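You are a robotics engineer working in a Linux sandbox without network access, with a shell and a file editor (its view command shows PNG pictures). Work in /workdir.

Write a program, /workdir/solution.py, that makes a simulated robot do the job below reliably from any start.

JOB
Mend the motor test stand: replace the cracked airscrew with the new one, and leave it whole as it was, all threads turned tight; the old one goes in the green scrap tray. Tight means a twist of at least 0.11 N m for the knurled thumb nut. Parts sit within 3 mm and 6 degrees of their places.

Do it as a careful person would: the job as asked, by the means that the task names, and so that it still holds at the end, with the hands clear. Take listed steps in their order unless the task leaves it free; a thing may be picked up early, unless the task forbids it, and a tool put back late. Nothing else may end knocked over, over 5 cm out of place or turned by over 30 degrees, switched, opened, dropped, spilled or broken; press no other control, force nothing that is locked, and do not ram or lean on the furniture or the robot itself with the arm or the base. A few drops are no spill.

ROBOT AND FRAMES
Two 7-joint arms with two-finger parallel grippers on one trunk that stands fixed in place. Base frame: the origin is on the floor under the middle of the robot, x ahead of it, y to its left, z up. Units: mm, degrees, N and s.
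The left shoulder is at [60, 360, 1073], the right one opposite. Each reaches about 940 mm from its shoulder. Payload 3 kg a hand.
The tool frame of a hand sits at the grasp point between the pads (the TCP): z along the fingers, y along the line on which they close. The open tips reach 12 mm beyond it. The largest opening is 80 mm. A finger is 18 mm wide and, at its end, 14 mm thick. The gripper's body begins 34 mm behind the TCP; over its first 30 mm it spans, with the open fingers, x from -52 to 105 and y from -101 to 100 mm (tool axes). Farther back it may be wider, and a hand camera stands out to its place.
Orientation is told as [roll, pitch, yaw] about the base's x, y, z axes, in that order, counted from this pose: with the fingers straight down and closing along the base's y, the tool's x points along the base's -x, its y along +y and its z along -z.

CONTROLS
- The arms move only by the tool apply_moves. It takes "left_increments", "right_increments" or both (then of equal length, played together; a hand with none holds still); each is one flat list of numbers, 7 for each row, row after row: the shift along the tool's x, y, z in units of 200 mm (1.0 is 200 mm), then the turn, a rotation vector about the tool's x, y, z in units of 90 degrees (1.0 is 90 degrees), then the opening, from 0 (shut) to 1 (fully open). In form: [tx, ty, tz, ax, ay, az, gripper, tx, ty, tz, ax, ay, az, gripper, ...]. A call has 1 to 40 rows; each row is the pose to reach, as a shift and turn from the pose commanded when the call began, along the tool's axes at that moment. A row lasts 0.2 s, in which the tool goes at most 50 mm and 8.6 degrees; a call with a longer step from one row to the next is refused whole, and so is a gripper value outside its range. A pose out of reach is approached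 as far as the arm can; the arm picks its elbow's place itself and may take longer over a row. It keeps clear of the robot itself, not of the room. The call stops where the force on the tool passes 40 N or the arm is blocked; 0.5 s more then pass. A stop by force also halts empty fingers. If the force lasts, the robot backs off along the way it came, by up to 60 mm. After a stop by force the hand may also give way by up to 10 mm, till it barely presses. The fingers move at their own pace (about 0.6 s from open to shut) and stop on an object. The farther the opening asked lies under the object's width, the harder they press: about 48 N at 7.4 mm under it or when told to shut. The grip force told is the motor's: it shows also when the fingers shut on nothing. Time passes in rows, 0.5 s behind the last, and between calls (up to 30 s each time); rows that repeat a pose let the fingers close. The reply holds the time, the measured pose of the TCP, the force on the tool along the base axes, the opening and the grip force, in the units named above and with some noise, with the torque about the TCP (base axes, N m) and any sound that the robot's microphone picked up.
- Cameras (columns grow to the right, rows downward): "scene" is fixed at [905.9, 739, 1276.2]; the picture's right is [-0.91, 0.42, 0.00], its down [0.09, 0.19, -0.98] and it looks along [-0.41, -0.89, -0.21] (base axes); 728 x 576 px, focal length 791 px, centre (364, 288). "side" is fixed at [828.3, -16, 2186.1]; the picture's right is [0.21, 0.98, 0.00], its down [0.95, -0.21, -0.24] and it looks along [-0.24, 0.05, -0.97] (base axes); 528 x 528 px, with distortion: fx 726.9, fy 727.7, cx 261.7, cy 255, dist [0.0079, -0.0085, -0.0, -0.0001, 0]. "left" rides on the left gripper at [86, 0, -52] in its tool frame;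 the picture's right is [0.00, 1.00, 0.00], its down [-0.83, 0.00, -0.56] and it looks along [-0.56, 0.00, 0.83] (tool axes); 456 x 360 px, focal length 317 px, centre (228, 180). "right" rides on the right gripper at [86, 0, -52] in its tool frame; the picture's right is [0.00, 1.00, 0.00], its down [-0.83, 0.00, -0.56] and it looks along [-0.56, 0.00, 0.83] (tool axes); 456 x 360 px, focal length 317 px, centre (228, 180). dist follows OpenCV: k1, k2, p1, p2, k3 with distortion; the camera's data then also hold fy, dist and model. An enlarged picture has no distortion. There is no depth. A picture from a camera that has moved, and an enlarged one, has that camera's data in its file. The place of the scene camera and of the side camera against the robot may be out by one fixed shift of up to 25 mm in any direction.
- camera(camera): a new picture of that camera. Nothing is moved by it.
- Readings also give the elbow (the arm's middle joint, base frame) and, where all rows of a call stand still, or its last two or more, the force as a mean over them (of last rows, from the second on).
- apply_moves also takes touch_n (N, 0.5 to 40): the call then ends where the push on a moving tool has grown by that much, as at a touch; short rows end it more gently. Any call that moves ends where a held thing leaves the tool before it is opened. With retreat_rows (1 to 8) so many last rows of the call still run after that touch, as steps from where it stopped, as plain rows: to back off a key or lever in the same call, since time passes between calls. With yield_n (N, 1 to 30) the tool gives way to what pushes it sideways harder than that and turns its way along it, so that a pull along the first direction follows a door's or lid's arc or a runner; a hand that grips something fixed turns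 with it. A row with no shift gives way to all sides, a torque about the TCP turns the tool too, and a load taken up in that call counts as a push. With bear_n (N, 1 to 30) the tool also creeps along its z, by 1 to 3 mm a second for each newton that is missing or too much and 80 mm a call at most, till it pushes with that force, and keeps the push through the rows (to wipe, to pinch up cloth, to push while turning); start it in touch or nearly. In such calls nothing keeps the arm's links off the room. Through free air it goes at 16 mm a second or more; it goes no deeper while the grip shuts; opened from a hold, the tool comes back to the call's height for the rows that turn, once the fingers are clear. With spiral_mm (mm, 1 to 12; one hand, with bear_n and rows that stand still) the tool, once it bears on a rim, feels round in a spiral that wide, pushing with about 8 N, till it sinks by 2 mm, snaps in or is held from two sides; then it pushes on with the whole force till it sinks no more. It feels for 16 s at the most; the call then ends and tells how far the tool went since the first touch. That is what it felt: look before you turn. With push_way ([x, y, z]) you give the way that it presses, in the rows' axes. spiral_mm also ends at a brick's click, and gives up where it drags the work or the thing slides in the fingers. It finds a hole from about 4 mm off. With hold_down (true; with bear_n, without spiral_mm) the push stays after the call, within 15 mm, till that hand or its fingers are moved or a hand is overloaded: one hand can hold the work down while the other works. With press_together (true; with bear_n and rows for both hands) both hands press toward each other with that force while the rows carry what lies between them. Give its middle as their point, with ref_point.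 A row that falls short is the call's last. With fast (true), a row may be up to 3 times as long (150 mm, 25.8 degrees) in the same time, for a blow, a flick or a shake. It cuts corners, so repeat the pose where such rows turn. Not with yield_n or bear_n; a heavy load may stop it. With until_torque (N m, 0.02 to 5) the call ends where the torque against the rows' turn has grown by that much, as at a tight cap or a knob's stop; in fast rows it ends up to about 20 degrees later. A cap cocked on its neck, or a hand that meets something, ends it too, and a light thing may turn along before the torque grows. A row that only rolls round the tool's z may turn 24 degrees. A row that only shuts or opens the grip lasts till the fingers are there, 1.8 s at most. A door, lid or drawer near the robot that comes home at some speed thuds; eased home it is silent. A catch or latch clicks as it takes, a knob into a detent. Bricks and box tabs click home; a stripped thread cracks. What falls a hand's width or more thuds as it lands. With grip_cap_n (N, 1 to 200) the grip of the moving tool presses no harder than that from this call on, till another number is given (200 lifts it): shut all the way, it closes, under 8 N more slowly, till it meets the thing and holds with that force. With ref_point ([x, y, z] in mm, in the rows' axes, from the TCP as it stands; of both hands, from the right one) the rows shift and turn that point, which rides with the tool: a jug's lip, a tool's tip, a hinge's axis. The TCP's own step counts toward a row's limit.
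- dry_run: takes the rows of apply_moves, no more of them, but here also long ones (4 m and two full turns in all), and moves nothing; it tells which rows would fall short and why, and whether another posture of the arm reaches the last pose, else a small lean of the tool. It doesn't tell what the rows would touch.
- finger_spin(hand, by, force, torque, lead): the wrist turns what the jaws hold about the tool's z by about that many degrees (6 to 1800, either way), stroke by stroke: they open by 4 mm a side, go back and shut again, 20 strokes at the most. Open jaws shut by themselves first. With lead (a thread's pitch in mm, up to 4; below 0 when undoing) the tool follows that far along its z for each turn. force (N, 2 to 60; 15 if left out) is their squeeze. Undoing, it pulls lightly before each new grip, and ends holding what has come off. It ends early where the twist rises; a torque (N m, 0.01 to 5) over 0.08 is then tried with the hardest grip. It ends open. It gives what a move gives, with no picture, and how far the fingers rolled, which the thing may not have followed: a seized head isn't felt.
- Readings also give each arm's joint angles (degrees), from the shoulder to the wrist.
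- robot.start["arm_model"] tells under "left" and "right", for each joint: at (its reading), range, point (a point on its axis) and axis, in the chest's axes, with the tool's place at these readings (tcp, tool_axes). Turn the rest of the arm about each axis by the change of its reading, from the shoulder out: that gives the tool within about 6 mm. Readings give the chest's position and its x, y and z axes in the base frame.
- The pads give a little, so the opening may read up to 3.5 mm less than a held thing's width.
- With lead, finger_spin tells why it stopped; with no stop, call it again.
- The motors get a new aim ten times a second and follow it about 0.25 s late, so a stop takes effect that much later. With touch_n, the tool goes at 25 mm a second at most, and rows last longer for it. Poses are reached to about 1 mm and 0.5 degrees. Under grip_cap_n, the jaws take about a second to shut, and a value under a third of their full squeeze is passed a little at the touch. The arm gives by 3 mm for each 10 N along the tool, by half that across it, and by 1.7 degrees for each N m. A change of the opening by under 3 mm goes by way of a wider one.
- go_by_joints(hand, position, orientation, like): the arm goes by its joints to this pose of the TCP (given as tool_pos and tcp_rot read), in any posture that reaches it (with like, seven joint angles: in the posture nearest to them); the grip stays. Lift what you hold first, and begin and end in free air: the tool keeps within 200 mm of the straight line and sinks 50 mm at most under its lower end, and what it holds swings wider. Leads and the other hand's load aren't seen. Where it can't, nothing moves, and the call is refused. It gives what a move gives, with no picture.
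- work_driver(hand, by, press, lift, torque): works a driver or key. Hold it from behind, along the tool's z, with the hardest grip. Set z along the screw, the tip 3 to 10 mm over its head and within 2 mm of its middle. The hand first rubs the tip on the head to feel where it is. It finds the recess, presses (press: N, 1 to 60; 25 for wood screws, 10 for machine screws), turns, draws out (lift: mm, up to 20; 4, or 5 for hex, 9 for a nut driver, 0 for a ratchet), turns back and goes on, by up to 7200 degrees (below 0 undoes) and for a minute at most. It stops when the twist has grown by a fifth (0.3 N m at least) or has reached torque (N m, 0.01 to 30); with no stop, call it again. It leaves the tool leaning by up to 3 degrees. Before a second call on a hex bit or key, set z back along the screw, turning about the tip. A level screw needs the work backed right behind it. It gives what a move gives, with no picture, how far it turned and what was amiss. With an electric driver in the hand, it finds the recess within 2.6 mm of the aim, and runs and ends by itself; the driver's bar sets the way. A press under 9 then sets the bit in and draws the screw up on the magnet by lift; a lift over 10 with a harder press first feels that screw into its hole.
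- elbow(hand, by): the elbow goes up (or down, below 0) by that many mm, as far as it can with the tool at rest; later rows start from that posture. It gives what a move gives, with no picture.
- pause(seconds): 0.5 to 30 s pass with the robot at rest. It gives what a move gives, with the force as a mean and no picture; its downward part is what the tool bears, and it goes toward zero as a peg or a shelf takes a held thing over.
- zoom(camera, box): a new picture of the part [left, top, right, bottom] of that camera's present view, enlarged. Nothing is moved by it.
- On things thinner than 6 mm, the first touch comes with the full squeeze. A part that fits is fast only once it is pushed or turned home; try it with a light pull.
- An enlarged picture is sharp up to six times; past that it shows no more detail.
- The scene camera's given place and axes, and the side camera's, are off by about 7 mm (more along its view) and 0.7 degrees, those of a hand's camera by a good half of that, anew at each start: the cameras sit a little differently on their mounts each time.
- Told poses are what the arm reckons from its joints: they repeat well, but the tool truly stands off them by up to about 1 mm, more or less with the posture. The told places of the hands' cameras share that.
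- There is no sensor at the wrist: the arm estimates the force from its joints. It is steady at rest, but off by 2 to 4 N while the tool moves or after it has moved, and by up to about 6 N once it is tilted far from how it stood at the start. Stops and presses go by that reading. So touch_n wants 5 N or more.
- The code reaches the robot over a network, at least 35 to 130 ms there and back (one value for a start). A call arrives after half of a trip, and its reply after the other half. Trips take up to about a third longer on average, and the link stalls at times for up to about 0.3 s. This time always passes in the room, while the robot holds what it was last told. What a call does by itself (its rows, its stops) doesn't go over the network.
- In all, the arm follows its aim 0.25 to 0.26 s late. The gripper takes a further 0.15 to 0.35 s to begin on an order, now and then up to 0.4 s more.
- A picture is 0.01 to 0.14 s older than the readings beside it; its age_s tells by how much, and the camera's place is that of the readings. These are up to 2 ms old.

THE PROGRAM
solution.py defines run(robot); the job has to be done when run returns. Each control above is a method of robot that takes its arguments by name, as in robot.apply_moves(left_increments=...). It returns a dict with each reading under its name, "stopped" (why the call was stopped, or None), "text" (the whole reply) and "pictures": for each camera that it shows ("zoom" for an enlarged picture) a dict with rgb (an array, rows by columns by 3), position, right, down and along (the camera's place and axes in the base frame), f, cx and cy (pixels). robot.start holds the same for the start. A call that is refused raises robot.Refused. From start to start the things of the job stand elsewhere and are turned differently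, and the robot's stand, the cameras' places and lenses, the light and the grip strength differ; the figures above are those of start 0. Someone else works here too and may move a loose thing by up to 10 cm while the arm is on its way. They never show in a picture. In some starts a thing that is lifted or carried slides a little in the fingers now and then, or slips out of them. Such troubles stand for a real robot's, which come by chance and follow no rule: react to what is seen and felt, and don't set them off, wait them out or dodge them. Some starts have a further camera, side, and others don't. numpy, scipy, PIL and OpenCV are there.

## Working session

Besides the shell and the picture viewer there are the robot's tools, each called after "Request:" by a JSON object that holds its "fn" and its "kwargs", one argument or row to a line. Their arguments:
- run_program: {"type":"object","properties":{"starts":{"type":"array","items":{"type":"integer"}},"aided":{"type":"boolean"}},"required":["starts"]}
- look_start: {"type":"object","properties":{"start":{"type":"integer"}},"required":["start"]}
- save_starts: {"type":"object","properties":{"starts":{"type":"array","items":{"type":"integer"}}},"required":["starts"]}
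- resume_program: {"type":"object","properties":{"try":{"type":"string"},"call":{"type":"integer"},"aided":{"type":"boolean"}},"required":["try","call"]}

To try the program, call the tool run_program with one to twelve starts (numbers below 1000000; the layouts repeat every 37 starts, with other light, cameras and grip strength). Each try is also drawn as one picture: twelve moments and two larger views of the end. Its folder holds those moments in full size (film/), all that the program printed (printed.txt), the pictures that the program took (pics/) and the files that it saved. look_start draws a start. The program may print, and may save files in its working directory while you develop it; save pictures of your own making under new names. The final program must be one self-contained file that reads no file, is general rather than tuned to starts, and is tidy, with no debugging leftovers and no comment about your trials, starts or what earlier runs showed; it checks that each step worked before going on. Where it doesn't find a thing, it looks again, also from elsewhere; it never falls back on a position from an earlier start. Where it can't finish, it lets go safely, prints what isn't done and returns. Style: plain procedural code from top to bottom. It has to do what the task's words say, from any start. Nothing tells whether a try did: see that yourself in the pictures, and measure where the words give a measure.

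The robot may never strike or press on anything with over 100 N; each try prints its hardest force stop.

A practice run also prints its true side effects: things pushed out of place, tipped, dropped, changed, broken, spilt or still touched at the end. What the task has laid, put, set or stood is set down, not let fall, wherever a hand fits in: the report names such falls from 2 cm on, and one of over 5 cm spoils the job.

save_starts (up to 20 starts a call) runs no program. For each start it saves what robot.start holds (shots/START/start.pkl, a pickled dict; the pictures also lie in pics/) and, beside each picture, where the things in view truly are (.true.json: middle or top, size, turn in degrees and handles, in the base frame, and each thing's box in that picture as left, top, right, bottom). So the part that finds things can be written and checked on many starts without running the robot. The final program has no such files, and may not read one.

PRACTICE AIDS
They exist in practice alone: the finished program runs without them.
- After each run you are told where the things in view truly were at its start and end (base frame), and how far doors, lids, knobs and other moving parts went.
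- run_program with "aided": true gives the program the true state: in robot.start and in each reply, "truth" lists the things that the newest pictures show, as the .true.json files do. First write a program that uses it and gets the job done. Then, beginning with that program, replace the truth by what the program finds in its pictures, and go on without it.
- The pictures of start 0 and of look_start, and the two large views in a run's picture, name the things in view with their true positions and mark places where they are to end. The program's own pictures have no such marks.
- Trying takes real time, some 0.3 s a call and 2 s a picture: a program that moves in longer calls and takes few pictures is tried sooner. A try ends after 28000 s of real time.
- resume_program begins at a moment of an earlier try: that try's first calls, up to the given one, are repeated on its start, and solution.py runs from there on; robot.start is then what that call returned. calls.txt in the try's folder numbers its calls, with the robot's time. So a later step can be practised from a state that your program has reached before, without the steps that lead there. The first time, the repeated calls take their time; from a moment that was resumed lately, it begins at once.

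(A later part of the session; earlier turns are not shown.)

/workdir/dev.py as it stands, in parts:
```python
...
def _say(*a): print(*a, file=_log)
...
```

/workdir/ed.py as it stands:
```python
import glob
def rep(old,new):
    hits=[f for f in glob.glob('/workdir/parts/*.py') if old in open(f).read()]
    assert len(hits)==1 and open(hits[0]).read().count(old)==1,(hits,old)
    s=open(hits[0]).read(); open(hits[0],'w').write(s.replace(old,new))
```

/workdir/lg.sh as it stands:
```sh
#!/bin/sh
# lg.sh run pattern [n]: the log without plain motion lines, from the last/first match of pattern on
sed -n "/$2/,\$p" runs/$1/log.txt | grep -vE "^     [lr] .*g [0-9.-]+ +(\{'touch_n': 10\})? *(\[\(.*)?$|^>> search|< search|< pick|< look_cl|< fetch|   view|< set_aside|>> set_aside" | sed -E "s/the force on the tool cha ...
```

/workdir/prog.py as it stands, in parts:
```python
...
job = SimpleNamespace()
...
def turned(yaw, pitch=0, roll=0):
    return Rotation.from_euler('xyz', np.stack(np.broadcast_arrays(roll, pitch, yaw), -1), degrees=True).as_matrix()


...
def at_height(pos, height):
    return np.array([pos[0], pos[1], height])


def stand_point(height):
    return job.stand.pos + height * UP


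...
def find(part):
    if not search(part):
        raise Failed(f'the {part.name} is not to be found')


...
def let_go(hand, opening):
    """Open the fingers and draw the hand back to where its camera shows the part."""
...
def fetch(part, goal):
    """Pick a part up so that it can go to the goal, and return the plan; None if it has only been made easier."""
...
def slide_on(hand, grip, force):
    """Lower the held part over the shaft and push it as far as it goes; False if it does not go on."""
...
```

Request:
{"fn": "run_program", "kwargs": {
  "starts": [147,151,153,154],
  "aided": true
}}

```text
start 147: the program ran to its end; ended at 446 s after 108 calls; force stops 0; side effects: none; picture: runs/040_start147/film.png
truly, at the start (base frame, mm): new airscrew middle [750.0, -80.0, 890.0], turned 0.0 degrees; spinner middle [760.0, 55.0, 998.0], turned -90.0 degrees; cracked airscrew middle [760.0, 55.0, 971.0], turned -65.0 degrees; green scrap tray top [780.0, -188.0, 872.0], turned -84.0 degrees; stick cell middle [685.0, 260.0, 906.0], turned -90.0 degrees; stick cell middle [685.0, 292.0, 906.0], turned 0.0 degrees; stick cell middle [685.0, 324.0, 906.0], turned -90.0 degrees; stick cell middle [685.0, 356.0, 906.0], turned 90.0 degrees
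truly, at the end (base frame, mm): new airscrew middle [760.0, 55.0, 971.0], turned -65.0 degrees; spinner middle [809.0, 164.0, 886.0], turned -90.0 degrees; cracked airscrew middle [791.0, -189.0, 877.0], turned 0.0 degrees; green scrap tray top [780.0, -188.0, 872.0], turned -84.0 degrees; stick cell middle [685.0, 292.0, 906.0], turned 0.0 degrees; stick cell middle [685.0, 260.0, 906.0], turned -90.0 degrees
truly, parts that move: fan rotor turns from 0 (shut) to 360 (open) degrees: 0 at the start, 0 to 0 on the way, 0 at the end; fume fan switch turns from -12 (shut) to 12 (open) degrees: -12 at the start, -12 to -12 on the way, -12 at the end
The thumb nut slipped from the fingers.
Stopped: no hand can take the thumb nut from where it lies. Not done: screw the thumb nut tight; push the spinner on.
t 446.3 real 548 views 25

start 151: the program ran to its end; ended at 406 s after 92 calls; force stops 0; side effects: none; picture: runs/040_start151/film.png
truly, at the start (base frame, mm): new airscrew middle [600.0, -30.0, 890.0], turned 0.0 degrees; spinner middle [610.0, 105.0, 998.0], turned -90.0 degrees; cracked airscrew middle [610.0, 105.0, 971.0], turned -65.0 degrees; green scrap tray top [630.0, -102.0, 872.0], turned -89.0 degrees; stick cell middle [535.0, 310.0, 906.0], turned -90.0 degrees; stick cell middle [535.0, 342.0, 906.0], turned 0.0 degrees; stick cell middle [535.0, 374.0, 906.0], turned -90.0 degrees; stick cell middle [535.0, 406.0, 906.0], turned 90.0 degrees; brass wool ball middle [770.0, 110.0, 888.0], turned -90.0 degrees; stick cell middle [535.0, 438.0, 906.0], turned 0.0 degrees; speed controller board middle [790.0, 290.0, 882.0], turned -90.0 degrees; stick cell middle [535.0, 470.0, 906.0], turned -90.0 degrees; solder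 reel middle [850.0, 195.0, 880.0], turned -90.0 degrees; scrap tray middle [630.0, -102.0, 880.0], turned -89.0 degrees; soldering iron middle [849.0, 110.0, 907.0], turned -90.0 degrees; soldering iron stand middle [835.0, 110.0, 889.0], turned -90.0 degrees
truly, at the end (base frame, mm): new airscrew middle [610.0, 105.0, 971.0], turned -66.0 degrees; knurled thumb nut middle [630.0, 264.0, 875.0], turned -117.0 degrees; spinner middle [660.0, 215.0, 886.0], turned -90.0 degrees; cracked airscrew middle [636.0, -107.0, 877.0], turned 1.0 degrees; green scrap tray top [630.0, -104.0, 872.0], turned -90.0 degrees; stick cell middle [535.0, 438.0, 906.0], turned 0.0 degrees; stick cell middle [535.0, 406.0, 906.0], turned 90.0 degrees; stick cell middle [535.0, 470.0, 906.0], turned -90.0 degrees; stick cell middle [535.0, 374.0, 906.0], turned -90.0 degrees; stick cell middle [535.0, 342.0, 906.0], turned 0.0 degrees; field pack plug middle [535.0, 506.0, 900.0], turned -90.0 degrees; stick cell middle [535.0, 310.0, 906.0], turned -90.0 degrees; balance plug middle [535.0, 540.0, 897.0], turned -90.0 degrees; field pack lead middle [568.0, 536.0, 903.0]; balance lead middle [536.0, 588.0, 894.0]; field pack middle [665.0, 605.0, 882.0], turned 180.0 degrees
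truly, parts that move: fume fan switch turns from -12 (shut) to 12 (open) degrees: -12 at the start, -12 to -12 on the way, -12 at the end
Stopped: no hand can take the thumb nut from where it lies. Not done: screw the thumb nut tight; push the spinner on.
t 406.2 real 517 views 23

start 153: the program ran to its end; ended at 411 s after 92 calls; force stops 0; side effects: none; picture: runs/040_start153/film.png
truly, at the start (base frame, mm): new airscrew middle [650.0, -130.0, 890.0], turned 0.0 degrees; spinner middle [660.0, 5.0, 998.0], turned -90.0 degrees; cracked airscrew middle [660.0, 5.0, 971.0], turned -65.0 degrees; green scrap tray top [642.0, -232.0, 872.0], turned -95.0 degrees; stick cell middle [585.0, 210.0, 906.0], turned -90.0 degrees; stick cell middle [585.0, 242.0, 906.0], turned 0.0 degrees; stick cell middle [585.0, 274.0, 906.0], turned -90.0 degrees; stick cell middle [585.0, 306.0, 906.0], turned 90.0 degrees; scrap tray middle [642.0, -232.0, 880.0], turned -95.0 degrees; stick cell middle [585.0, 338.0, 906.0], turned 0.0 degrees
truly, at the end (base frame, mm): new airscrew middle [660.0, 5.0, 971.0], turned -65.0 degrees; knurled thumb nut middle [680.0, 165.0, 875.0], turned -116.0 degrees; spinner middle [711.0, 114.0, 886.0], turned -90.0 degrees; cracked airscrew middle [642.0, -232.0, 877.0], turned -4.0 degrees; green scrap tray top [642.0, -232.0, 872.0], turned -95.0 degrees; field pack plug middle [585.0, 406.0, 900.0], turned -90.0 degrees; stick cell middle [585.0, 370.0, 906.0], turned -90.0 degrees; balance plug middle [585.0, 440.0, 897.0], turned -90.0 degrees; stick cell middle [585.0, 338.0, 906.0], turned 0.0 degrees; balance lead middle [586.0, 488.0, 894.0]; field pack lead middle [618.0, 436.0, 903.0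]; stick cell middle [585.0, 306.0, 906.0], turned 90.0 degrees; stick cell middle [585.0, 274.0, 906.0], turned -90.0 degrees; stick cell middle [585.0, 242.0, 906.0], turned 0.0 degrees; stick cell middle [585.0, 210.0, 906.0], turned -90.0 degrees; scrap tray middle [642.0, -232.0, 880.0], turned -95.0 degrees
truly, parts that move: temperature dial turns from 0 (shut) to 240 (open) degrees: 0 at the start, 0 to 0 on the way, 0 at the end; fume fan switch turns from -12 (shut) to 12 (open) degrees: -12 at the start, -12 to -12 on the way, -12 at the end
Stopped: no hand can take the thumb nut from where it lies. Not done: screw the thumb nut tight; push the spinner on.
t 411.1 real 504 views 22

start 154: the program ran to its end; ended at 388 s after 90 calls; force stops 0; side effects: none; picture: runs/040_start154/film.png
truly, at the start (base frame, mm): new airscrew middle [700.0, 70.0, 890.0], turned 0.0 degrees; spinner middle [710.0, 205.0, 998.0], turned -90.0 degrees; cracked airscrew middle [710.0, 205.0, 971.0], turned -65.0 degrees; green scrap tray top [705.0, -41.0, 872.0], turned -93.0 degrees; stick cell middle [635.0, 410.0, 906.0], turned -90.0 degrees; stick cell middle [635.0, 442.0, 906.0], turned 0.0 degrees; stick cell middle [635.0, 474.0, 906.0], turned -90.0 degrees; stick cell middle [635.0, 506.0, 906.0], turned 90.0 degrees; stick cell middle [635.0, 538.0, 906.0], turned 0.0 degrees
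truly, at the end (base frame, mm): new airscrew middle [710.0, 205.0, 971.0], turned -66.0 degrees; spinner middle [760.0, 315.0, 886.0], turned -90.0 degrees; cracked airscrew middle [703.0, -44.0, 877.0], turned -3.0 degrees; green scrap tray top [705.0, -42.0, 872.0], turned -93.0 degrees; stick cell middle [635.0, 442.0, 906.0], turned 0.0 degrees; stick cell middle [635.0, 410.0, 906.0], turned -90.0 degrees; stick cell middle [635.0, 474.0, 906.0], turned -90.0 degrees; stick cell middle [635.0, 506.0, 906.0], turned 90.0 degrees; stick cell middle [635.0, 538.0, 906.0], turned 0.0 degrees; stick cell middle [635.0, 570.0, 906.0], turned -90.0 degrees
truly, parts that move: fume fan switch turns from -12 (shut) to 12 (open) degrees: -12 at the start, -12 to -12 on the way, -12 at the end; fan rotor turns from 0 (shut) to 360 (open) degrees: 0 at the start, 0 to 0 on the way, 0 at the end
Stopped: no hand can take the thumb nut from where it lies. Not done: screw the thumb nut tight; push the spinner on.
t 387.8 real 491 views 22
```

```bash
cd /workdir; python3 - <<'E'
from ed import rep
rep("rot[:, 2] @ part.rot[:, 2] < 0:      #","rot[:, 2] @ part.rot[:, 2] < -0.5:   #")
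E
cat parts/*.py > prog.py; cat > flipx.py <<'E'

_flip = [True]
_fn = fit_nut
def fit_nut():
    if _flip[0]:
        nut = job.nut; find(nut)
        plan = fetch(nut, (stand_point(nut.seat), np.eye(3)))
        if not plan or not slide_on(plan.hand, plan.put, 8): return False
        let_go(plan.hand, 16)
        nut.pos, nut.rot, nut.known = at_height(job.stand.pos, nut.pos[2]), turned(0, 180), True
        _flip[0] = False; _say('FLIP')
    return _fn()
E
cat prog.py dev.py flipx.py > solution.py; python3 -c "import solution" && rm -f log.txt; ./lg.sh 040_start147 "take_off_nut" 60 170 | grep -E "spot|truth|route|confirm|FLIP"
```

```text
  < route thumb nut -> ({hand=left cost=0.03 pick=G(y-80 p0 l0 s0 c0.01) put=G(y-80 p0 l0 s0 c0.01)},([780.1 214.9 875.6],R(-0.0,1.00))) @[760.1  54.9 984.6] R(114.7,1.00
  < confirm view14 thumb nut -> True @[759.5  55.1 984.6] R(114.7,1.00)
  < spot (view15,view16) thumb nut -> True @[778.9 215.1 875.6] R(-0.0,1.00)
   truth [780. 215. 875.] rel [ 19.9 160.1   6.9] -116.0 tilt 0
  < route cracked airscrew ([ 784.6 -190.6  877.6],R(6.3,1.00)) -> ({hand=left cost=0.27 pick=G(y-65 p0 l0 s0 c0.00) put=G(y-15 p0 l0 s0 c0.14)},([700.1 154.9 873.6],R(16
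  < confirm view17 cracked airscrew -> True @[759.4  55.4 971.6] R(114.6,1.00)
  < confirm view18 cracked airscrew -> True @[700.  154.1 873.6] R(165.2,1.00)
  < route cracked airscrew ([ 784.6 -190.6  877.6],R(6.3,1.00)) -> ({hand=right cost=8.73 pick=G(y165 p15 l15 s0 c0.97) put=G(y186 p15 l15 s0 c7.71)},None) @[700.  154.1 
  < confirm view19 cracked airscrew -> True @[700.4 155.  873.6] R(165.6,1.00)
  < confirm_tray view20 -> True
  < confirm view21 cracked airscrew -> True @[ 791.3 -188.7  877.4] R(179.5,1.00)
  < confirm_tray view22 -> True
```

Request:
{"fn": "run_program", "kwargs": {
  "starts": [147,151,153,154],
  "aided": true
}}

```text
start 147: the program ran to its end; ended at 759 s after 164 calls; force stops 1, the hardest at 41 N; side effects: none; picture: runs/041_start147/film.png
truly, at the start (base frame, mm): new airscrew middle [750.0, -80.0, 890.0], turned 0.0 degrees; spinner middle [760.0, 55.0, 998.0], turned -90.0 degrees; cracked airscrew middle [760.0, 55.0, 971.0], turned -65.0 degrees; green scrap tray top [780.0, -188.0, 872.0], turned -84.0 degrees; stick cell middle [685.0, 260.0, 906.0], turned -90.0 degrees; stick cell middle [685.0, 292.0, 906.0], turned 0.0 degrees; stick cell middle [685.0, 324.0, 906.0], turned -90.0 degrees; stick cell middle [685.0, 356.0, 906.0], turned 90.0 degrees
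truly, at the end (base frame, mm): new airscrew middle [760.0, 54.0, 971.0], turned -65.0 degrees; spinner middle [760.0, 55.0, 998.0], turned -91.0 degrees; cracked airscrew middle [787.0, -191.0, 877.0], turned 6.0 degrees; green scrap tray top [780.0, -189.0, 872.0], turned -84.0 degrees; stick cell middle [685.0, 292.0, 906.0], turned 0.0 degrees; stick cell middle [684.0, 260.0, 906.0], turned -90.0 degrees
truly, parts that move: fan rotor turns from 0 (shut) to 360 (open) degrees: 0 at the start, 0 to 0 on the way, 0 at the end; fume fan switch turns from -12 (shut) to 12 (open) degrees: -12 at the start, -12 to -12 on the way, -12 at the end; temperature dial turns from 0 (shut) to 240 (open) degrees: 0 at the start, 0 to 0 on the way, 0 at the end
The thumb nut holds fast on the shaft.
The stand is mended.
t 758.8 real 820 views 36

start 151: the program ran to its end; ended at 1068 s after 217 calls; force stops 0; side effects: none; picture: runs/041_start151/film.png
truly, at the start (base frame, mm): new airscrew middle [600.0, -30.0, 890.0], turned 0.0 degrees; spinner middle [610.0, 105.0, 998.0], turned -90.0 degrees; cracked airscrew middle [610.0, 105.0, 971.0], turned -65.0 degrees; green scrap tray top [630.0, -102.0, 872.0], turned -89.0 degrees; stick cell middle [535.0, 310.0, 906.0], turned -90.0 degrees; stick cell middle [535.0, 342.0, 906.0], turned 0.0 degrees; stick cell middle [535.0, 374.0, 906.0], turned -90.0 degrees; stick cell middle [535.0, 406.0, 906.0], turned 90.0 degrees; brass wool ball middle [770.0, 110.0, 888.0], turned -90.0 degrees; stick cell middle [535.0, 438.0, 906.0], turned 0.0 degrees; speed controller board middle [790.0, 290.0, 882.0], turned -90.0 degrees; stick cell middle [535.0, 470.0, 906.0], turned -90.0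 degrees; solder reel middle [850.0, 195.0, 880.0], turned -90.0 degrees; scrap tray middle [630.0, -102.0, 880.0], turned -89.0 degrees; soldering iron middle [849.0, 110.0, 907.0], turned -90.0 degrees; soldering iron stand middle [835.0, 110.0, 889.0], turned -90.0 degrees
truly, at the end (base frame, mm): new airscrew middle [610.0, 105.0, 971.0], turned -8.0 degrees; knurled thumb nut middle [610.0, 105.0, 984.0], turned -175.0 degrees; spinner middle [661.0, 235.0, 886.0], turned -90.0 degrees; cracked airscrew middle [630.0, -106.0, 877.0], turned 1.0 degrees; green scrap tray top [630.0, -102.0, 872.0], turned -89.0 degrees; brass wool ball middle [770.0, 110.0, 888.0], turned -90.0 degrees; stick cell middle [535.0, 310.0, 906.0], turned -90.0 degrees; scrap tray middle [630.0, -102.0, 880.0], turned -89.0 degrees; stick cell middle [535.0, 342.0, 906.0], turned 0.0 degrees; stick cell middle [535.0, 374.0, 906.0], turned -90.0 degrees; soldering iron stand middle [835.0, 110.0, 889.0], turned -90.0 degrees; soldering iron middle [849.0, 110.0, 907.0], turned -90.0 degrees; solder reel middle [850.0, 195.0, 880.0], turned -90.0 degrees; speed controller board middle [790.0, 290.0, 882.0], turned -90.0 degrees; stick cell middle [535.0, 406.0, 906.0], turned 90.0 degrees; stick cell middle [535.0, 438.0, 906.0], turned 0.0 degrees
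truly, parts that move: fume fan switch turns from -12 (shut) to 12 (open) degrees: -12 at the start, -12 to -12 on the way, -12 at the end
The thumb nut turns on its seat without gripping; it is taken to be upside down.
Trying another way: the left arm does not get to [ 430.  430. 1092.].
Trying another way: the left arm does not get to [ 622.  139. 1101.].
Trying another way: the left arm does not get to [ 575.   89. 1120.].
Trying another way: the left arm does not get to [ 581.  116. 1120.].
Stopped: the left arm does not get to [ 595.  138. 1101.]. Not done: screw the thumb nut tight; push the spinner on.
Trouble in withdrawing the left hand: the left arm does not get to [ 430.  430. 1092.]
t 1067.7 real 1231 views 38

start 153: the program ran to its end; ended at 1185 s after 235 calls; force stops 0; side effects: none; picture: runs/041_start153/film.png
truly, at the start (base frame, mm): new airscrew middle [650.0, -130.0, 890.0], turned 0.0 degrees; spinner middle [660.0, 5.0, 998.0], turned -90.0 degrees; cracked airscrew middle [660.0, 5.0, 971.0], turned -65.0 degrees; green scrap tray top [642.0, -232.0, 872.0], turned -95.0 degrees; stick cell middle [585.0, 210.0, 906.0], turned -90.0 degrees; stick cell middle [585.0, 242.0, 906.0], turned 0.0 degrees; stick cell middle [585.0, 274.0, 906.0], turned -90.0 degrees; stick cell middle [585.0, 306.0, 906.0], turned 90.0 degrees; scrap tray middle [642.0, -232.0, 880.0], turned -95.0 degrees; stick cell middle [585.0, 338.0, 906.0], turned 0.0 degrees
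truly, at the end (base frame, mm): new airscrew middle [660.0, 5.0, 971.0], turned 63.0 degrees; knurled thumb nut middle [660.0, 5.0, 984.0], turned -177.0 degrees; spinner middle [772.0, 37.0, 886.0], turned -90.0 degrees; cracked airscrew middle [647.0, -235.0, 877.0], turned -5.0 degrees; green scrap tray top [642.0, -232.0, 872.0], turned -95.0 degrees; field pack plug middle [585.0, 406.0, 900.0], turned -90.0 degrees; stick cell middle [585.0, 370.0, 906.0], turned -90.0 degrees; balance plug middle [585.0, 440.0, 897.0], turned -90.0 degrees; stick cell middle [585.0, 338.0, 906.0], turned 0.0 degrees; balance lead middle [586.0, 488.0, 894.0]; field pack lead middle [618.0, 436.0, 903.0]; stick cell middle [585.0, 306.0, 906.0], turned 90.0 degrees; stick cell middle [585.0, 274.0, 906.0], turned -90.0 degrees; stick cell middle [585.0, 242.0, 906.0], turned 0.0 degrees; stick cell middle [585.0, 210.0, 906.0], turned -90.0 degrees; scrap tray middle [642.0, -232.0, 880.0], turned -95.0 degrees
truly, parts that move: temperature dial turns from 0 (shut) to 240 (open) degrees: 0 at the start, 0 to 0 on the way, 0 at the end; fume fan switch turns from -12 (shut) to 12 (open) degrees: -12 at the start, -12 to -12 on the way, -12 at the end; throttle stick turns from -27 (shut) to 27 (open) degrees: -27 at the start, -27 to -27 on the way, -27 at the end; yaw gimbal turns from 0 (shut) to 25 (open) degrees: 0 at the start, 0 to 0 on the way, 0 at the end; charge current dial turns from 0 (shut) to 240 (open) degrees: 0 at the start, 0 to 0 on the way, 0 at the end; transmitter power switch turns from -12 (shut) to 12 (open) degrees: -12 at the start, -12 to -12 on the way, -12 at the end
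The thumb nut turns on its seat without gripping; it is taken to be upside down.
Stopped: the thumb nut is not to be found. Not done: screw the thumb nut tight; push the spinner on.
t 1184.8 real 1335 views 65

start 154: the program ran to its end; ended at 1249 s after 218 calls; force stops 0; side effects: none; picture: runs/041_start154/film.png
truly, at the start (base frame, mm): new airscrew middle [700.0, 70.0, 890.0], turned 0.0 degrees; spinner middle [710.0, 205.0, 998.0], turned -90.0 degrees; cracked airscrew middle [710.0, 205.0, 971.0], turned -65.0 degrees; green scrap tray top [705.0, -41.0, 872.0], turned -93.0 degrees; stick cell middle [635.0, 410.0, 906.0], turned -90.0 degrees; stick cell middle [635.0, 442.0, 906.0], turned 0.0 degrees; stick cell middle [635.0, 474.0, 906.0], turned -90.0 degrees; stick cell middle [635.0, 506.0, 906.0], turned 90.0 degrees; stick cell middle [635.0, 538.0, 906.0], turned 0.0 degrees
truly, at the end (base frame, mm): new airscrew middle [710.0, 205.0, 971.0], turned 113.0 degrees; spinner middle [710.0, 205.0, 998.0], turned -87.0 degrees; cracked airscrew middle [701.0, -41.0, 877.0], turned -3.0 degrees; green scrap tray top [705.0, -41.0, 872.0], turned -93.0 degrees; stick cell middle [635.0, 442.0, 906.0], turned 0.0 degrees; stick cell middle [635.0, 410.0, 906.0], turned -90.0 degrees; stick cell middle [635.0, 474.0, 906.0], turned -90.0 degrees; stick cell middle [635.0, 506.0, 906.0], turned 90.0 degrees; stick cell middle [635.0, 538.0, 906.0], turned 0.0 degrees; stick cell middle [635.0, 570.0, 906.0], turned -90.0 degrees
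truly, parts that move: fume fan switch turns from -12 (shut) to 12 (open) degrees: -12 at the start, -12 to -12 on the way, -12 at the end; fan rotor turns from 0 (shut) to 360 (open) degrees: 0 at the start, 0 to 0 on the way, 0 at the end
The thumb nut turns on its seat without gripping; it is taken to be upside down.
The stand is mended.
t 1248.9 real 1375 views 41
```

```bash
cd /workdir && ls && wc -l parts/*.py && tail -60 runs/041_start151/log.txt | cut -c1-220
```

```text
aided.py
ascases.pkl
build.sh
cal1.py
cal2.py
cal3.py
cal4.py
calR.pkl
chk.py
crop.py
dev.py
dropx.py
dry.py
ds.py
dump.py
e1.py
e2.py
e3.py
e4.py
e5.py
e6.py
ed.py
fakex.py
flipx.py
g1.py
hv.py
lg.sh
lib.py
m1.py
m2.py
mk.py
mk.sh
mont.py
o0.txt
o1.txt
o2.py
o3.py
o4.out
o4.py
o4a.out
o4b.out
off.py
off2.py
off3.py
off5.py
omap.py
parts
parts_v2
parts_v3a
parts_v3b
parts_v3c
parts_v3d
pics
prog.py
prog_v1.py
q1.py
runs
s126.py
shots
solution.py
start0
t1.py
t137.py
t137b.py
t147.py
t2.py
t3.py
t4.py
t5.py
t6.py
t7.py
t_shade.py
t_spot.py
t_stand.py
tv.py
v
vis.py
vw.py
x137.py
x_kin.py
  193 parts/a_head.py
  306 parts/b_vision.py
  177 parts/c_motion.py
  172 parts/d_plan.py
  112 parts/e_find.py
  310 parts/f_handle.py
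  224 parts/g_steps.py
 1494 total
     l 973.9 [577.2, 89.7, 1066.7] [0.1, 0.0, 79.0] F [0.5, 0.7, 1.0] j150,-98,-58 o 36.8 g 0.0   
     l 974.8 [577.2, 89.7, 1066.7] [0.1, 0.0, 79.0] F [0.4, 0.8, 1.1] j150,-98,-58 o 36.8 g 0.1   
     l 975.7 [577.2, 89.7, 1066.7] [0.1, 0.0, 79.0] F [-0.2, 1.0, 1.1] j150,-98,-58 o 36.8 g 0.1   
     l 976.5 [577.2, 89.7, 1066.7] [0.1, 0.0, 79.0] F [0.2, 0.8, 1.3] j150,-98,-58 o 36.8 g 0.1   
     l 977.4 [577.2, 89.7, 1066.7] [0.1, 0.0, 79.0] F [0.4, 0.8, 1.4] j150,-98,-58 o 36.8 g 0.1   
     l 978.2 [577.2, 89.7, 1066.7] [0.1, 0.0, 79.0] F [0.7, 1.0, 0.9] j150,-98,-58 o 36.8 g 0.1   
     l 979.1 [577.2, 89.7, 1066.7] [0.1, 0.0, 79.0] F [1.0, 1.0, 1.0] j150,-98,-58 o 36.8 g 0.0   
     l 980.0 [577.2, 89.7, 1066.7] [0.1, 0.0, 79.0] F [1.5, 1.0, 0.4] j150,-98,-58 o 36.8 g 0.1   
     l 980.8 [577.2, 89.7, 1066.7] [0.1, 0.0, 79.0] F [1.3, 0.9, 0.3] j150,-98,-58 o 36.8 g 0.2   
     l 981.7 [577.2, 89.7, 1066.7] [0.1, 0.0, 79.0] F [1.0, 0.6, 0.6] j150,-98,-58 o 36.8 g 0.0   
     l 982.5 [577.2, 89.7, 1066.7] [0.1, 0.0, 79.0] F [0.7, 0.8, 0.6] j150,-98,-58 o 36.8 g 0.1   
     l 983.4 [577.2, 89.7, 1066.7] [0.1, 0.0, 79.0] F [0.1, 0.5, 0.4] j150,-98,-58 o 36.8 g 0.1   
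     l 984.3 [577.2, 89.7, 1066.7] [0.1, 0.0, 79.0] F [0.7, 0.9, 0.0] j150,-98,-58 o 36.8 g 0.0   
STATE 12 fit_nut 984.3
>> fit_nut
>> search new airscrew
  < search -> True @[610.8 104.8 971.1] R(172.3,1.00)
>> search thumb nut
  < search -> True @[609.9 105.2 983.6] R(-0.0,-1.00)
>> fetch thumb nut ([610.  105.3 984.1],R(-0.0,1.00))
  < route thumb nut ([610.  105.3 984.1],R(-0.0,1.00)) -> ({hand=left cost=6.21 pick=G(y25 p-75 l105 s0 c4.47) put=G(y0 p15 l105 s0 c1.67)},([610.  265.3 877.6],R(180.0,0.00))) @[609.9 105.2 983.6] R(-0.0,-1.00)
>> pick left thumb nut G(y25 p-75 l105 s0 c4.47)
     l 1007.7 [577.2, 89.7, 1066.7] [0.1, 0.0, 79.0] F [0.9, 2.1, 0.4] j150,-98,-58 o 36.8 g 0.0   
     l 1008.5 [577.2, 89.7, 1066.7] [0.1, 0.0, 79.0] F [0.6, 2.1, 0.1] j150,-98,-58 o 36.8 g 0.1   
     l 1009.4 [577.2, 89.7, 1066.7] [0.1, 0.0, 79.0] F [0.6, 2.0, 0.4] j150,-98,-58 o 36.8 g 0.1   
     l 1010.3 [577.2, 89.7, 1066.7] [0.1, 0.0, 79.0] F [0.5, 1.5, 0.4] j150,-98,-58 o 36.8 g 0.0   
     l 1011.1 [577.2, 89.7, 1066.7] [0.1, 0.0, 79.0] F [0.5, 1.7, 0.2] j150,-98,-58 o 36.8 g 0.1   
     l 1012.0 [577.2, 89.7, 1066.7] [0.1, 0.0, 79.0] F [0.9, 1.4, 0.3] j150,-98,-58 o 36.8 g 0.1   
     l 1012.9 [577.2, 89.7, 1066.7] [0.1, 0.0, 79.0] F [1.1, 1.6, 0.7] j150,-98,-58 o 36.8 g 0.0   
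     l 1013.7 [577.2, 89.7, 1066.7] [0.1, 0.0, 79.0] F [1.1, 1.7, 0.9] j150,-98,-58 o 36.8 g 0.1   
STATE 13 fit_nut 1013.7
>> fit_nut
>> search new airscrew
  < search -> True @[610.8 104.8 971.1] R(172.3,1.00)
>> search thumb nut
  < search -> True @[609.9 105.2 983.6] R(-0.0,-1.00)
>> fetch thumb nut ([610.  105.3 984.1],R(-0.0,1.00))
  < route thumb nut ([610.  105.3 984.1],R(-0.0,1.00)) -> ({hand=left cost=7.00 pick=G(y-20 p-50 l130 s0 c3.64) put=G(y-120 p40 l130 s0 c3.11)},([610.  265.3 877.6],R(60.0,0.00))) @[609.9 105.2 983.6] R(-0.0,-1.00)
>> pick left thumb nut G(y-20 p-50 l130 s0 c3.64)
     l 1037.8 [577.2, 89.7, 1066.7] [0.1, 0.0, 79.0] F [1.6, 1.1, -1.2] j150,-98,-58 o 36.8 g 0.1   
     l 1038.6 [577.2, 89.7, 1066.7] [0.1, 0.0, 79.0] F [1.0, 1.2, -1.2] j150,-98,-58 o 36.8 g 0.1   
     l 1039.5 [577.2, 89.7, 1066.7] [0.1, 0.0, 79.0] F [0.7, 2.1, -1.5] j150,-98,-58 o 36.8 g 0.0   
STATE 14 fit_nut 1039.5
>> fit_nut
>> search new airscrew
  < search -> True @[610.8 104.8 971.1] R(172.3,1.00)
>> search thumb nut
  < search -> True @[609.9 105.2 983.6] R(-0.0,-1.00)
>> fetch thumb nut ([610.  105.3 984.1],R(-0.0,1.00))
>> uncover thumb nut
  < uncover -> False @[609.9 105.2 983.6] R(-0.0,-1.00)
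  < route thumb nut ([610.  105.3 984.1],R(-0.0,1.00)) -> ({hand=left cost=10.94 pick=G(y-65 p-65 l115 s0 c9.26) put=G(y-90 p25 l115 s0 c1.62)},([590.  245.3 877.6],R(90.0,0.00))) @[609.9 105.2 983.6] R(-0.0,-1.00)
>> pick left thumb nut G(y-65 p-65 l115 s0 c9.26)
     l 1063.3 [577.2, 89.7, 1066.7] [0.1, 0.0, 79.0] F [-1.5, 1.5, -0.6] j150,-98,-58 o 36.8 g 0.2   
     l 1064.2 [577.2, 89.7, 1066.7] [0.1, 0.0, 79.0] F [-1.3, 1.1, -0.4] j150,-98,-58 o 36.8 g 0.0   
     l 1065.0 [577.2, 89.7, 1066.7] [0.1, 0.0, 79.0] F [-1.0, 1.6, -0.6] j150,-98,-58 o 36.8 g 0.0   
     l 1065.9 [577.3, 89.7, 1066.7] [0.1, 0.0, 79.0] F [-0.5, 1.5, -0.6] j150,-98,-58 o 36.8 g 0.1   
     l 1066.8 [577.2, 89.7, 1066.7] [0.1, 0.0, 79.0] F [0.1, 1.8, -0.5] j150,-98,-58 o 36.8 g 0.0   
     l 1067.7 [577.2, 89.7, 1066.7] [0.1, 0.0, 79.0] F [-0.1, 1.3, -0.4] j150,-98,-58 o 36.8 g 0.1   
END [610.  105.3 867.6] 114.66666650772093 {'left': array([ 90.4,   1.2, -49.5]), 'right': array([ 86.9,  -0.8, -52.1])}
```

```bash
cd /workdir && cat parts/a_head.py parts/c_motion.py
```

```text
"""Mend the motor test stand: change the cracked airscrew for the new one.

The spinner and the thumb nut come off and are stood on the bench, the old airscrew goes into the
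scrap tray, and the new airscrew, the nut and the spinner go on.  Things are found by laying their
outlines over the edges in the hand cameras' pictures.  Units are mm, degrees and N.  The position
of a part is a point on its bore where the fingers hold it, and its own z runs along that bore.
"""
import itertools
from types import SimpleNamespace

import cv2
import numpy as np
from scipy import ndimage
from scipy.spatial.transform import Rotation

UP = np.array([0.0, 0.0, 1.0])

# The robot
HANDS = ('left', 'right')
SIDE = {'left': 1, 'right': -1}
MID_YAW = {'left': -65, 'right': 65}    # the wrist turns YAW_RANGE either way from here
YAW_RANGE = 145
REACH = 705                             # shoulder to wrist, a little short of a straight arm
CAMERA_PLACE = np.array([86.0, 0.0, -52.0])
CAMERA_AXES = np.array([[0, 1, 0], [-0.8271, 0, -0.5621], [-0.5621, 0, 0.8271]])
BODY_EDGES = [(-26, -55), (-17, -34), (17, -34), (26, -55)]     # x and z in the tool frame
MOUNT_EDGES = [(-53, -46), (50, -70), (75, -64), (100, -51), (113, -73)]
HAND_FRONT = np.array([(x, y, z) for x, z in BODY_EDGES for y in range(-100, 101, 20)]
                      + [(x, y, z) for x, z in MOUNT_EDGES for y in (-18, 0, 18)])
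FINGER_ENDS = np.array([(x, y, 12) for x in (-9, 9) for y in (-1, 1)], float)

# The parts: profiles as (radius, height), the edge of one blade, and heights over the bench
SPINNER = [(14.1, -12), (14.05, 2), (13.35, 6), (12.4, 10), (10.8, 14), (8.7, 18), (6.4, 21), (3.9, 23.5), (0.3, 25)]
NUT = [(9.85, -6.5), (9.85, 6.5)]
BLADE = [(10, 5.7, -1.6), (15, 6.3, -1.7), (21, 9.5, -2.7), (28, 11.9, -3.5), (38, 10.9, -3.7), (50, 7.5, -2.8),
         (65, 3.4, -1.4), (80, 1.2, -0.7), (88.5, 0, 1.2), (85.6, -6.5, 2), (81.3, -10.5, 2.2), (76, -12.6, 2.3),
         (65, -13.2, 2.8), (50, -12.6, 3.7), (35, -10.9, 4), (22, -9.1, 3.3), (11, -6.8, 1.6)]
BLADE_NORMAL = np.array([0, 0.238, 0.9713])    # near the tip
TRAY_RIM = np.array([(107.5, 37.5, 25), (-107.5, 37.5, 25), (-107.5, -37.5, 25), (107.5, -37.5, 25), (107.5, 37.5, 25)])
TRAY_FLOOR, AIRSCREW_SEAT, NUT_SEAT, SPINNER_SEAT = 4, 103.5, 116.5, 123
SHAFT_TOP, NUT_TOP, SPINNER_TOP, CLUTTER_TOP = 119, 123, 148, 90
THREAD_PITCH = 1.0
TIGHT = 0.2                             # N m, with a margin over the 0.11 that is asked for
SPACE, CELL = 450, 3                    # how far around the stand free space is mapped, and how finely
AWKWARD = 3                             # the cost of a grip from which it is worth making room first
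GOES = 36                               # at one step, before it is given up

job = SimpleNamespace()


class Failed(Exception):
    """A step cannot be finished."""


class Blocked(Failed):
    """An arm does not get where it was sent."""


class Setback(Exception):
    """A part is out of the fingers before its time."""


# ---------------------------------------------------------------- geometry and outlines

def turned(yaw, pitch=0, roll=0):
    return Rotation.from_euler('xyz', np.stack(np.broadcast_arrays(roll, pitch, yaw), -1), degrees=True).as_matrix()


def tool_rotation(yaw, pitch=0, roll=0):
    return turned(yaw, pitch, roll) * [-1, 1, -1]


def yaw_of(rot):
    """The heading at right angles to the y axis, which stays level however far a thing is pitched."""
    return np.degrees(np.arctan2(-rot[0, 1], rot[1, 1]))


def tilt_of(rot, yaw):
    """How far the z axis leans from the vertical toward that heading."""
    return np.degrees(np.arctan2(rot[0, 2] * np.cos(np.radians(yaw)) + rot[1, 2] * np.sin(np.radians(yaw)), rot[2, 2]))


def is_lying(rot):
    return abs(rot[2, 2]) < 0.7


def rest_height(part, rot):
    return part.radius if is_lying(rot) else part.below


def nearest(angle, to, period):
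    """The angle, shifted by whole periods to lie nearest to another."""
    return (angle - to + period / 2) % period - period / 2 + to


def span(part, skew):
    """How wide a part is for fingers that come round it so far from square."""
    return part.width * np.cos(np.radians(skew)) + 2 * part.above * np.sin(np.radians(abs(skew)))


def unit(vector):
    return vector / np.linalg.norm(vector)


def apart(a, b):
    """Level distance between two points."""
    offset = a - b
    return np.sqrt(offset[..., 0] ** 2 + offset[..., 1] ** 2)


def at_height(pos, height):
    return np.array([pos[0], pos[1], height])


def stand_point(height):
    return job.stand.pos + height * UP


def on_shaft(pos):
    return apart(pos, job.stand.pos) < 12 and pos[2] > job.bench + AIRSCREW_SEAT - 6


def sits_true(part):
    """Is a part known to be down on its seat, and an airscrew turned as the old one was?"""
    askew = part.length and (part.rot[2, 2] < 0 or abs(nearest(yaw_of(part.rot) - job.blade_yaw, 0, 180)) > 3.5)
    return part.known and on_shaft(part.pos) and abs(part.pos[2] - job.bench - part.seat) < 1.8 and not askew


def lies_in_tray(part):
    tips = part.pos + np.outer([-1, 1], (part.length + part.radius - 1) * part.rot[:, 0])
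    return (np.abs((tips - job.tray.pos) @ job.tray.rot) < [108, 34, 18]).all()


def plan_grid(middle, half, cell):
    steps = np.arange(-half, half + cell / 2, cell)
    return middle + np.stack([*np.meshgrid(steps, steps), np.zeros((len(steps), len(steps)))], -1)


def ring(radius, height, count=48):
    angle = np.linspace(0, 2 * np.pi, count + 1)
    return np.stack([radius * np.cos(angle), radius * np.sin(angle), np.full(count + 1, height)], 1)


def strokes(points, length):
    """A polyline cut into pieces of about that length."""
    points = np.asarray(points, float)
    way = np.append(0, np.cumsum(np.linalg.norm(np.diff(points, axis=0), axis=1)))
    marks = np.linspace(0, way[-1], max(2, int(way[-1] / length) + 1))
    cuts = np.stack([np.interp(marks, way, column) for column in points.T], 1)
    return np.stack([cuts[:-1], cuts[1:]], 1)


def silhouette(profile, eye):
    """The contour of a convex turned body as seen from eye."""
    cloud = np.concatenate([ring(radius, height) for radius, height in profile])
    local = (cloud - eye) @ np.linalg.svd((cloud.mean(0) - eye)[None])[2].T
    hull = cv2.convexHull((1000 * local[:, 1:] / local[:, :1]).astype(np.float32), returnPoints=False)[:, 0]
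    return strokes(cloud[np.append(hull, hull[0])], 1)


def spinner_outline(eye):
    return silhouette(SPINNER, eye)


def nut_outline(eye):
    face = np.copysign(6.5, eye[2])
    return np.concatenate([silhouette(NUT, eye), strokes(ring(9.85, face), 1), strokes(ring(3.1, face), 0.5)])


def airscrew_outline(eye):
    blade, face = strokes(BLADE, 3), np.copysign(5.5, eye[2])
    return np.concatenate([blade, blade * [-1, -1, 1], strokes(ring(9, face), 2), strokes(ring(3.2, face), 1.5)])


def stand_outline(eye):
    """The spinner with the airscrew's blades under it."""
    blade = strokes(BLADE, 3)[2:-2] + (AIRSCREW_SEAT - SPINNER_SEAT) * UP
    return np.concatenate([silhouette(SPINNER, eye), blade, blade * [-1, -1, 1]])


def tray_outline(eye):
    return np.concatenate([strokes(TRAY_RIM, 6), strokes(TRAY_RIM - np.sign(TRAY_RIM) * [3.5, 3.5, 0], 6)])


def finger_outline(opening):
    """The edges of both fingers and their pads that face the hand's camera, in the tool frame."""
    edges = [[(9, 0.5, 10.4), (9, 14.3, 10.4)], [(9, 9.2, 10), (9, 9.2, -5)], [(9, 14.3, 10), (9, 14.3, -5)],
             [(9, 0, -4.9), (9, 8, -4.9)], [(9, 8.5, -5), (-9, 8.5, -5)], [(9, 15.5, -5), (9, 18.3, -9.5)],
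             [(9, -1.1, 9.7), (-5, -0.8, 10)], [(-9, 0.5, 3.5), (-9, 0, -4.5)]]
    finger = np.concatenate([strokes(edge, 1) for edge in edges]) + [0, opening / 2, 0]
    return np.concatenate([finger, finger * [1, -1, 1]])


# ---------------------------------------------------------------- moving

def pose(hand):
    roll, pitch, yaw = job.reply[hand + '_tcp_rot']
    return np.array(job.reply[hand + '_tool_pos'], float), tool_rotation(yaw, pitch, roll)


def tcp(hand):
    return pose(hand)[0]


def wrist_yaw(hand):
    return nearest(yaw_of(pose(hand)[1]), MID_YAW[hand], 360)


def load_pose(hand):
    pos, rot = pose(hand)
    return pos + rot @ job.arms[hand].offset, rot @ job.arms[hand].hold


def note_load(hand, part_pos, part_rot):
    """Keep how the held part sits in the fingers."""
    pos, rot = pose(hand)
    job.arms[hand].offset, job.arms[hand].hold = (part_pos - pos) @ rot, rot.T @ part_rot


def shoulder(hand):
    return np.array(job.robot.start['chest position']) + [60, 360 * SIDE[hand], 0]


def stretch(hand, pos, rot):
    """How far the wrist is from the shoulder with the tool at this pose."""
    axis = rot[..., 2]
    arm = pos - 207 * axis - shoulder(hand)
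    along = (arm * axis).sum(-1)
    return np.hypot(np.linalg.norm(arm - along[..., None] * axis, axis=-1) - 88, along)


def in_reach(hand, pos, rot):
    """The position, drawn toward the shoulder as far as the arm needs."""
    points = pos + np.outer(np.arange(0, 400, 2), unit(at_height(shoulder(hand), pos[2]) - pos))
    return points[np.argmax(stretch(hand, points, rot) <= REACH)]


def clear_height(hand, pitch):
    """How high the TCP has to be for the hand and its load to pass over the stand."""
    arm, points, top = job.arms[hand], np.concatenate([HAND_FRONT, FINGER_ENDS]), SPINNER_TOP + 14
    if arm.held:
        load = arm.offset + arm.held.outline(500 * unit(np.ones(3)))[:, 0] @ arm.hold.T
        points, top = np.concatenate([points, load]), NUT_TOP + 9
    return job.bench + top - (points @ tool_rotation(0, pitch)[2]).min()


def order(hand, control, /, **arguments):
    """Make one call to the robot; tell why it stopped, and raise Setback if it lost what it held."""
    job.reply = getattr(job.robot, control)(**arguments)
    job.heard += job.reply['text']
    stop, arm = job.reply['stopped'] or '', job.arms[hand]
    if arm.held and 'left the tool' in stop:
        job.reply = job.robot.pause(seconds=0.5)
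    if arm.held and job.reply[hand + '_opening'] < arm.gripped - 3:
        part, arm.held = arm.held, None
        part.pos, part.rot = load_pose(hand)[0], np.eye(3)
        set_fingers(hand, part.width + 10)
        raise Setback(f'The {part.name} slipped from the fingers.')
    return stop


def send_rows(hand, motions, **options):
    rows = [float(value) for motion in motions for value in (*motion, job.arms[hand].opening / 80)]
    return order(hand, 'apply_moves', **{hand + '_increments': rows}, **options)


def stay(hand, **options):
    return send_rows(hand, np.zeros((4, 6)), **options)


def set_fingers(hand, opening, **options):
    if opening != job.arms[hand].opening:
        job.arms[hand].opening = opening
        stay(hand, **options)


def next_rows(hand, legs):
    """As many rows along these legs as one call takes, and the legs that are then left."""
    arm, (start, rot), rows = job.arms[hand], pose(hand), []
    pos, angles = start, np.array([wrist_yaw(hand), tilt_of(-rot, wrist_yaw(hand))])
    for index, (end, step, *attitude) in enumerate(legs):
        arm.yaw, arm.pitch = attitude or (arm.yaw, arm.pitch)
        swing = [arm.yaw, arm.pitch] - angles
        count = int(max(np.linalg.norm(end - pos) / step, np.linalg.norm(swing) / 7.5)) + 1
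        for share in np.append(np.arange(1, count + 1), count) / count:
            point, tool = pos + share * (end - pos), tool_rotation(*angles + share * swing)
            if share < 1 and abs(swing[0]) > 20 and step > 10:
                point = in_reach(hand, point, tool)
            turn = Rotation.from_matrix(rot.T @ tool).as_rotvec(degrees=True)
            if len(rows) == 40 or np.linalg.norm(turn) > 165:
                return rows, legs[index:]
            rows.append(np.append((point - start) @ rot / 200, turn / 90))
        pos, angles = end, angles + swing
    return rows, []


def move(hand, *legs, **options):
    """Go along straight legs, each (end, mm a row) or (end, mm a row, yaw, pitch); tell why the arm stopped, if so."""
    for _ in range(6):
        rows, legs = next_rows(hand, legs)
        stop = send_rows(hand, rows, **options)
        if stop or not legs:
            break
    return stop


def go(hand, *legs, within=4):
    """Move through free air, and make sure of getting there."""
    end = legs[-1][0]
    for _ in range(3):
        stop = move(hand, *legs)
        if stop and 'left the tool' not in stop:
            raise Blocked(f'the {hand} arm was stopped: {stop}')
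        if np.linalg.norm(tcp(hand) - end) < within:
            return
        legs = legs if stop else legs[-1:]
    if np.linalg.norm(tcp(hand) - end) > 4:
        raise Blocked(f'the {hand} arm does not get to {end.round()}')


def glide(hand, pos, rot, step):
    """Go straight through free air to a pose of any orientation, turning evenly on the way."""
    start, start_rot = pose(hand)
    way, turn = (pos - start) @ start_rot, Rotation.from_matrix(start_rot.T @ rot).as_rotvec(degrees=True)
    count = int(max(np.linalg.norm(way) / step, np.linalg.norm(turn) / 7.5)) + 1
    send_rows(hand, np.outer(np.arange(1, count + 3).clip(0, count) / count, np.append(way / 200, turn / 90)))
    if np.linalg.norm(tcp(hand) - pos) > 4 or np.abs(pose(hand)[1] - rot).max() > 0.07:
        raise Blocked(f'the {hand} arm does not get to {pos.round()}')


def legs_over(hand, pos, yaw, pitch):
    """The way up and over the top of the stand to a pose above pos; none if the hand is about there."""
    arm, (start, rot) = job.arms[hand], pose(hand)
    if apart(pos, start) < 12 and abs(yaw - arm.yaw) < 10 and abs(pitch - arm.pitch) < 6:
        return []
    height = max(clear_height(hand, arm.pitch), clear_height(hand, pitch))
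    legs = [(in_reach(hand, at_height(start, height), rot), 25)] if start[2] < height - 2 else []
    return legs + [(in_reach(hand, at_height(pos, max(pos[2], height)), tool_rotation(yaw, pitch)), 35, yaw, pitch)]


def rest_place(hand):
    return np.array([430, 430 * SIDE[hand], clear_height(hand, 0) + 50])


def rest(hand):
    go(hand, *legs_over(hand, rest_place(hand), 0, 0), (rest_place(hand), 25, 0, 0))
    job.arms[hand].resting = True


def make_way(hand):
    for other in HANDS:
        if other != hand and not job.arms[other].resting:
            rest(other)
    job.arms[hand].resting = False


def travel(hand, pos, yaw, pitch=0, within=4):
    """Go to a pose by way of the top of the stand, with the other hand out of the way."""
    make_way(hand)
    go(hand, *legs_over(hand, pos, yaw, pitch), (pos, 25, yaw, pitch), within=within)


def view_from_above(hand, target, yaw, height):
    """A picture with the target in its middle, as far as the arm reaches."""
    rot = tool_rotation(yaw)
    travel(hand, in_reach(hand, target + rot[:, 0] * (0.68 * (height + 52) - 86) + height * UP, rot), yaw, within=200)
    set_fingers(hand, 80)
    return take_view(hand)
```

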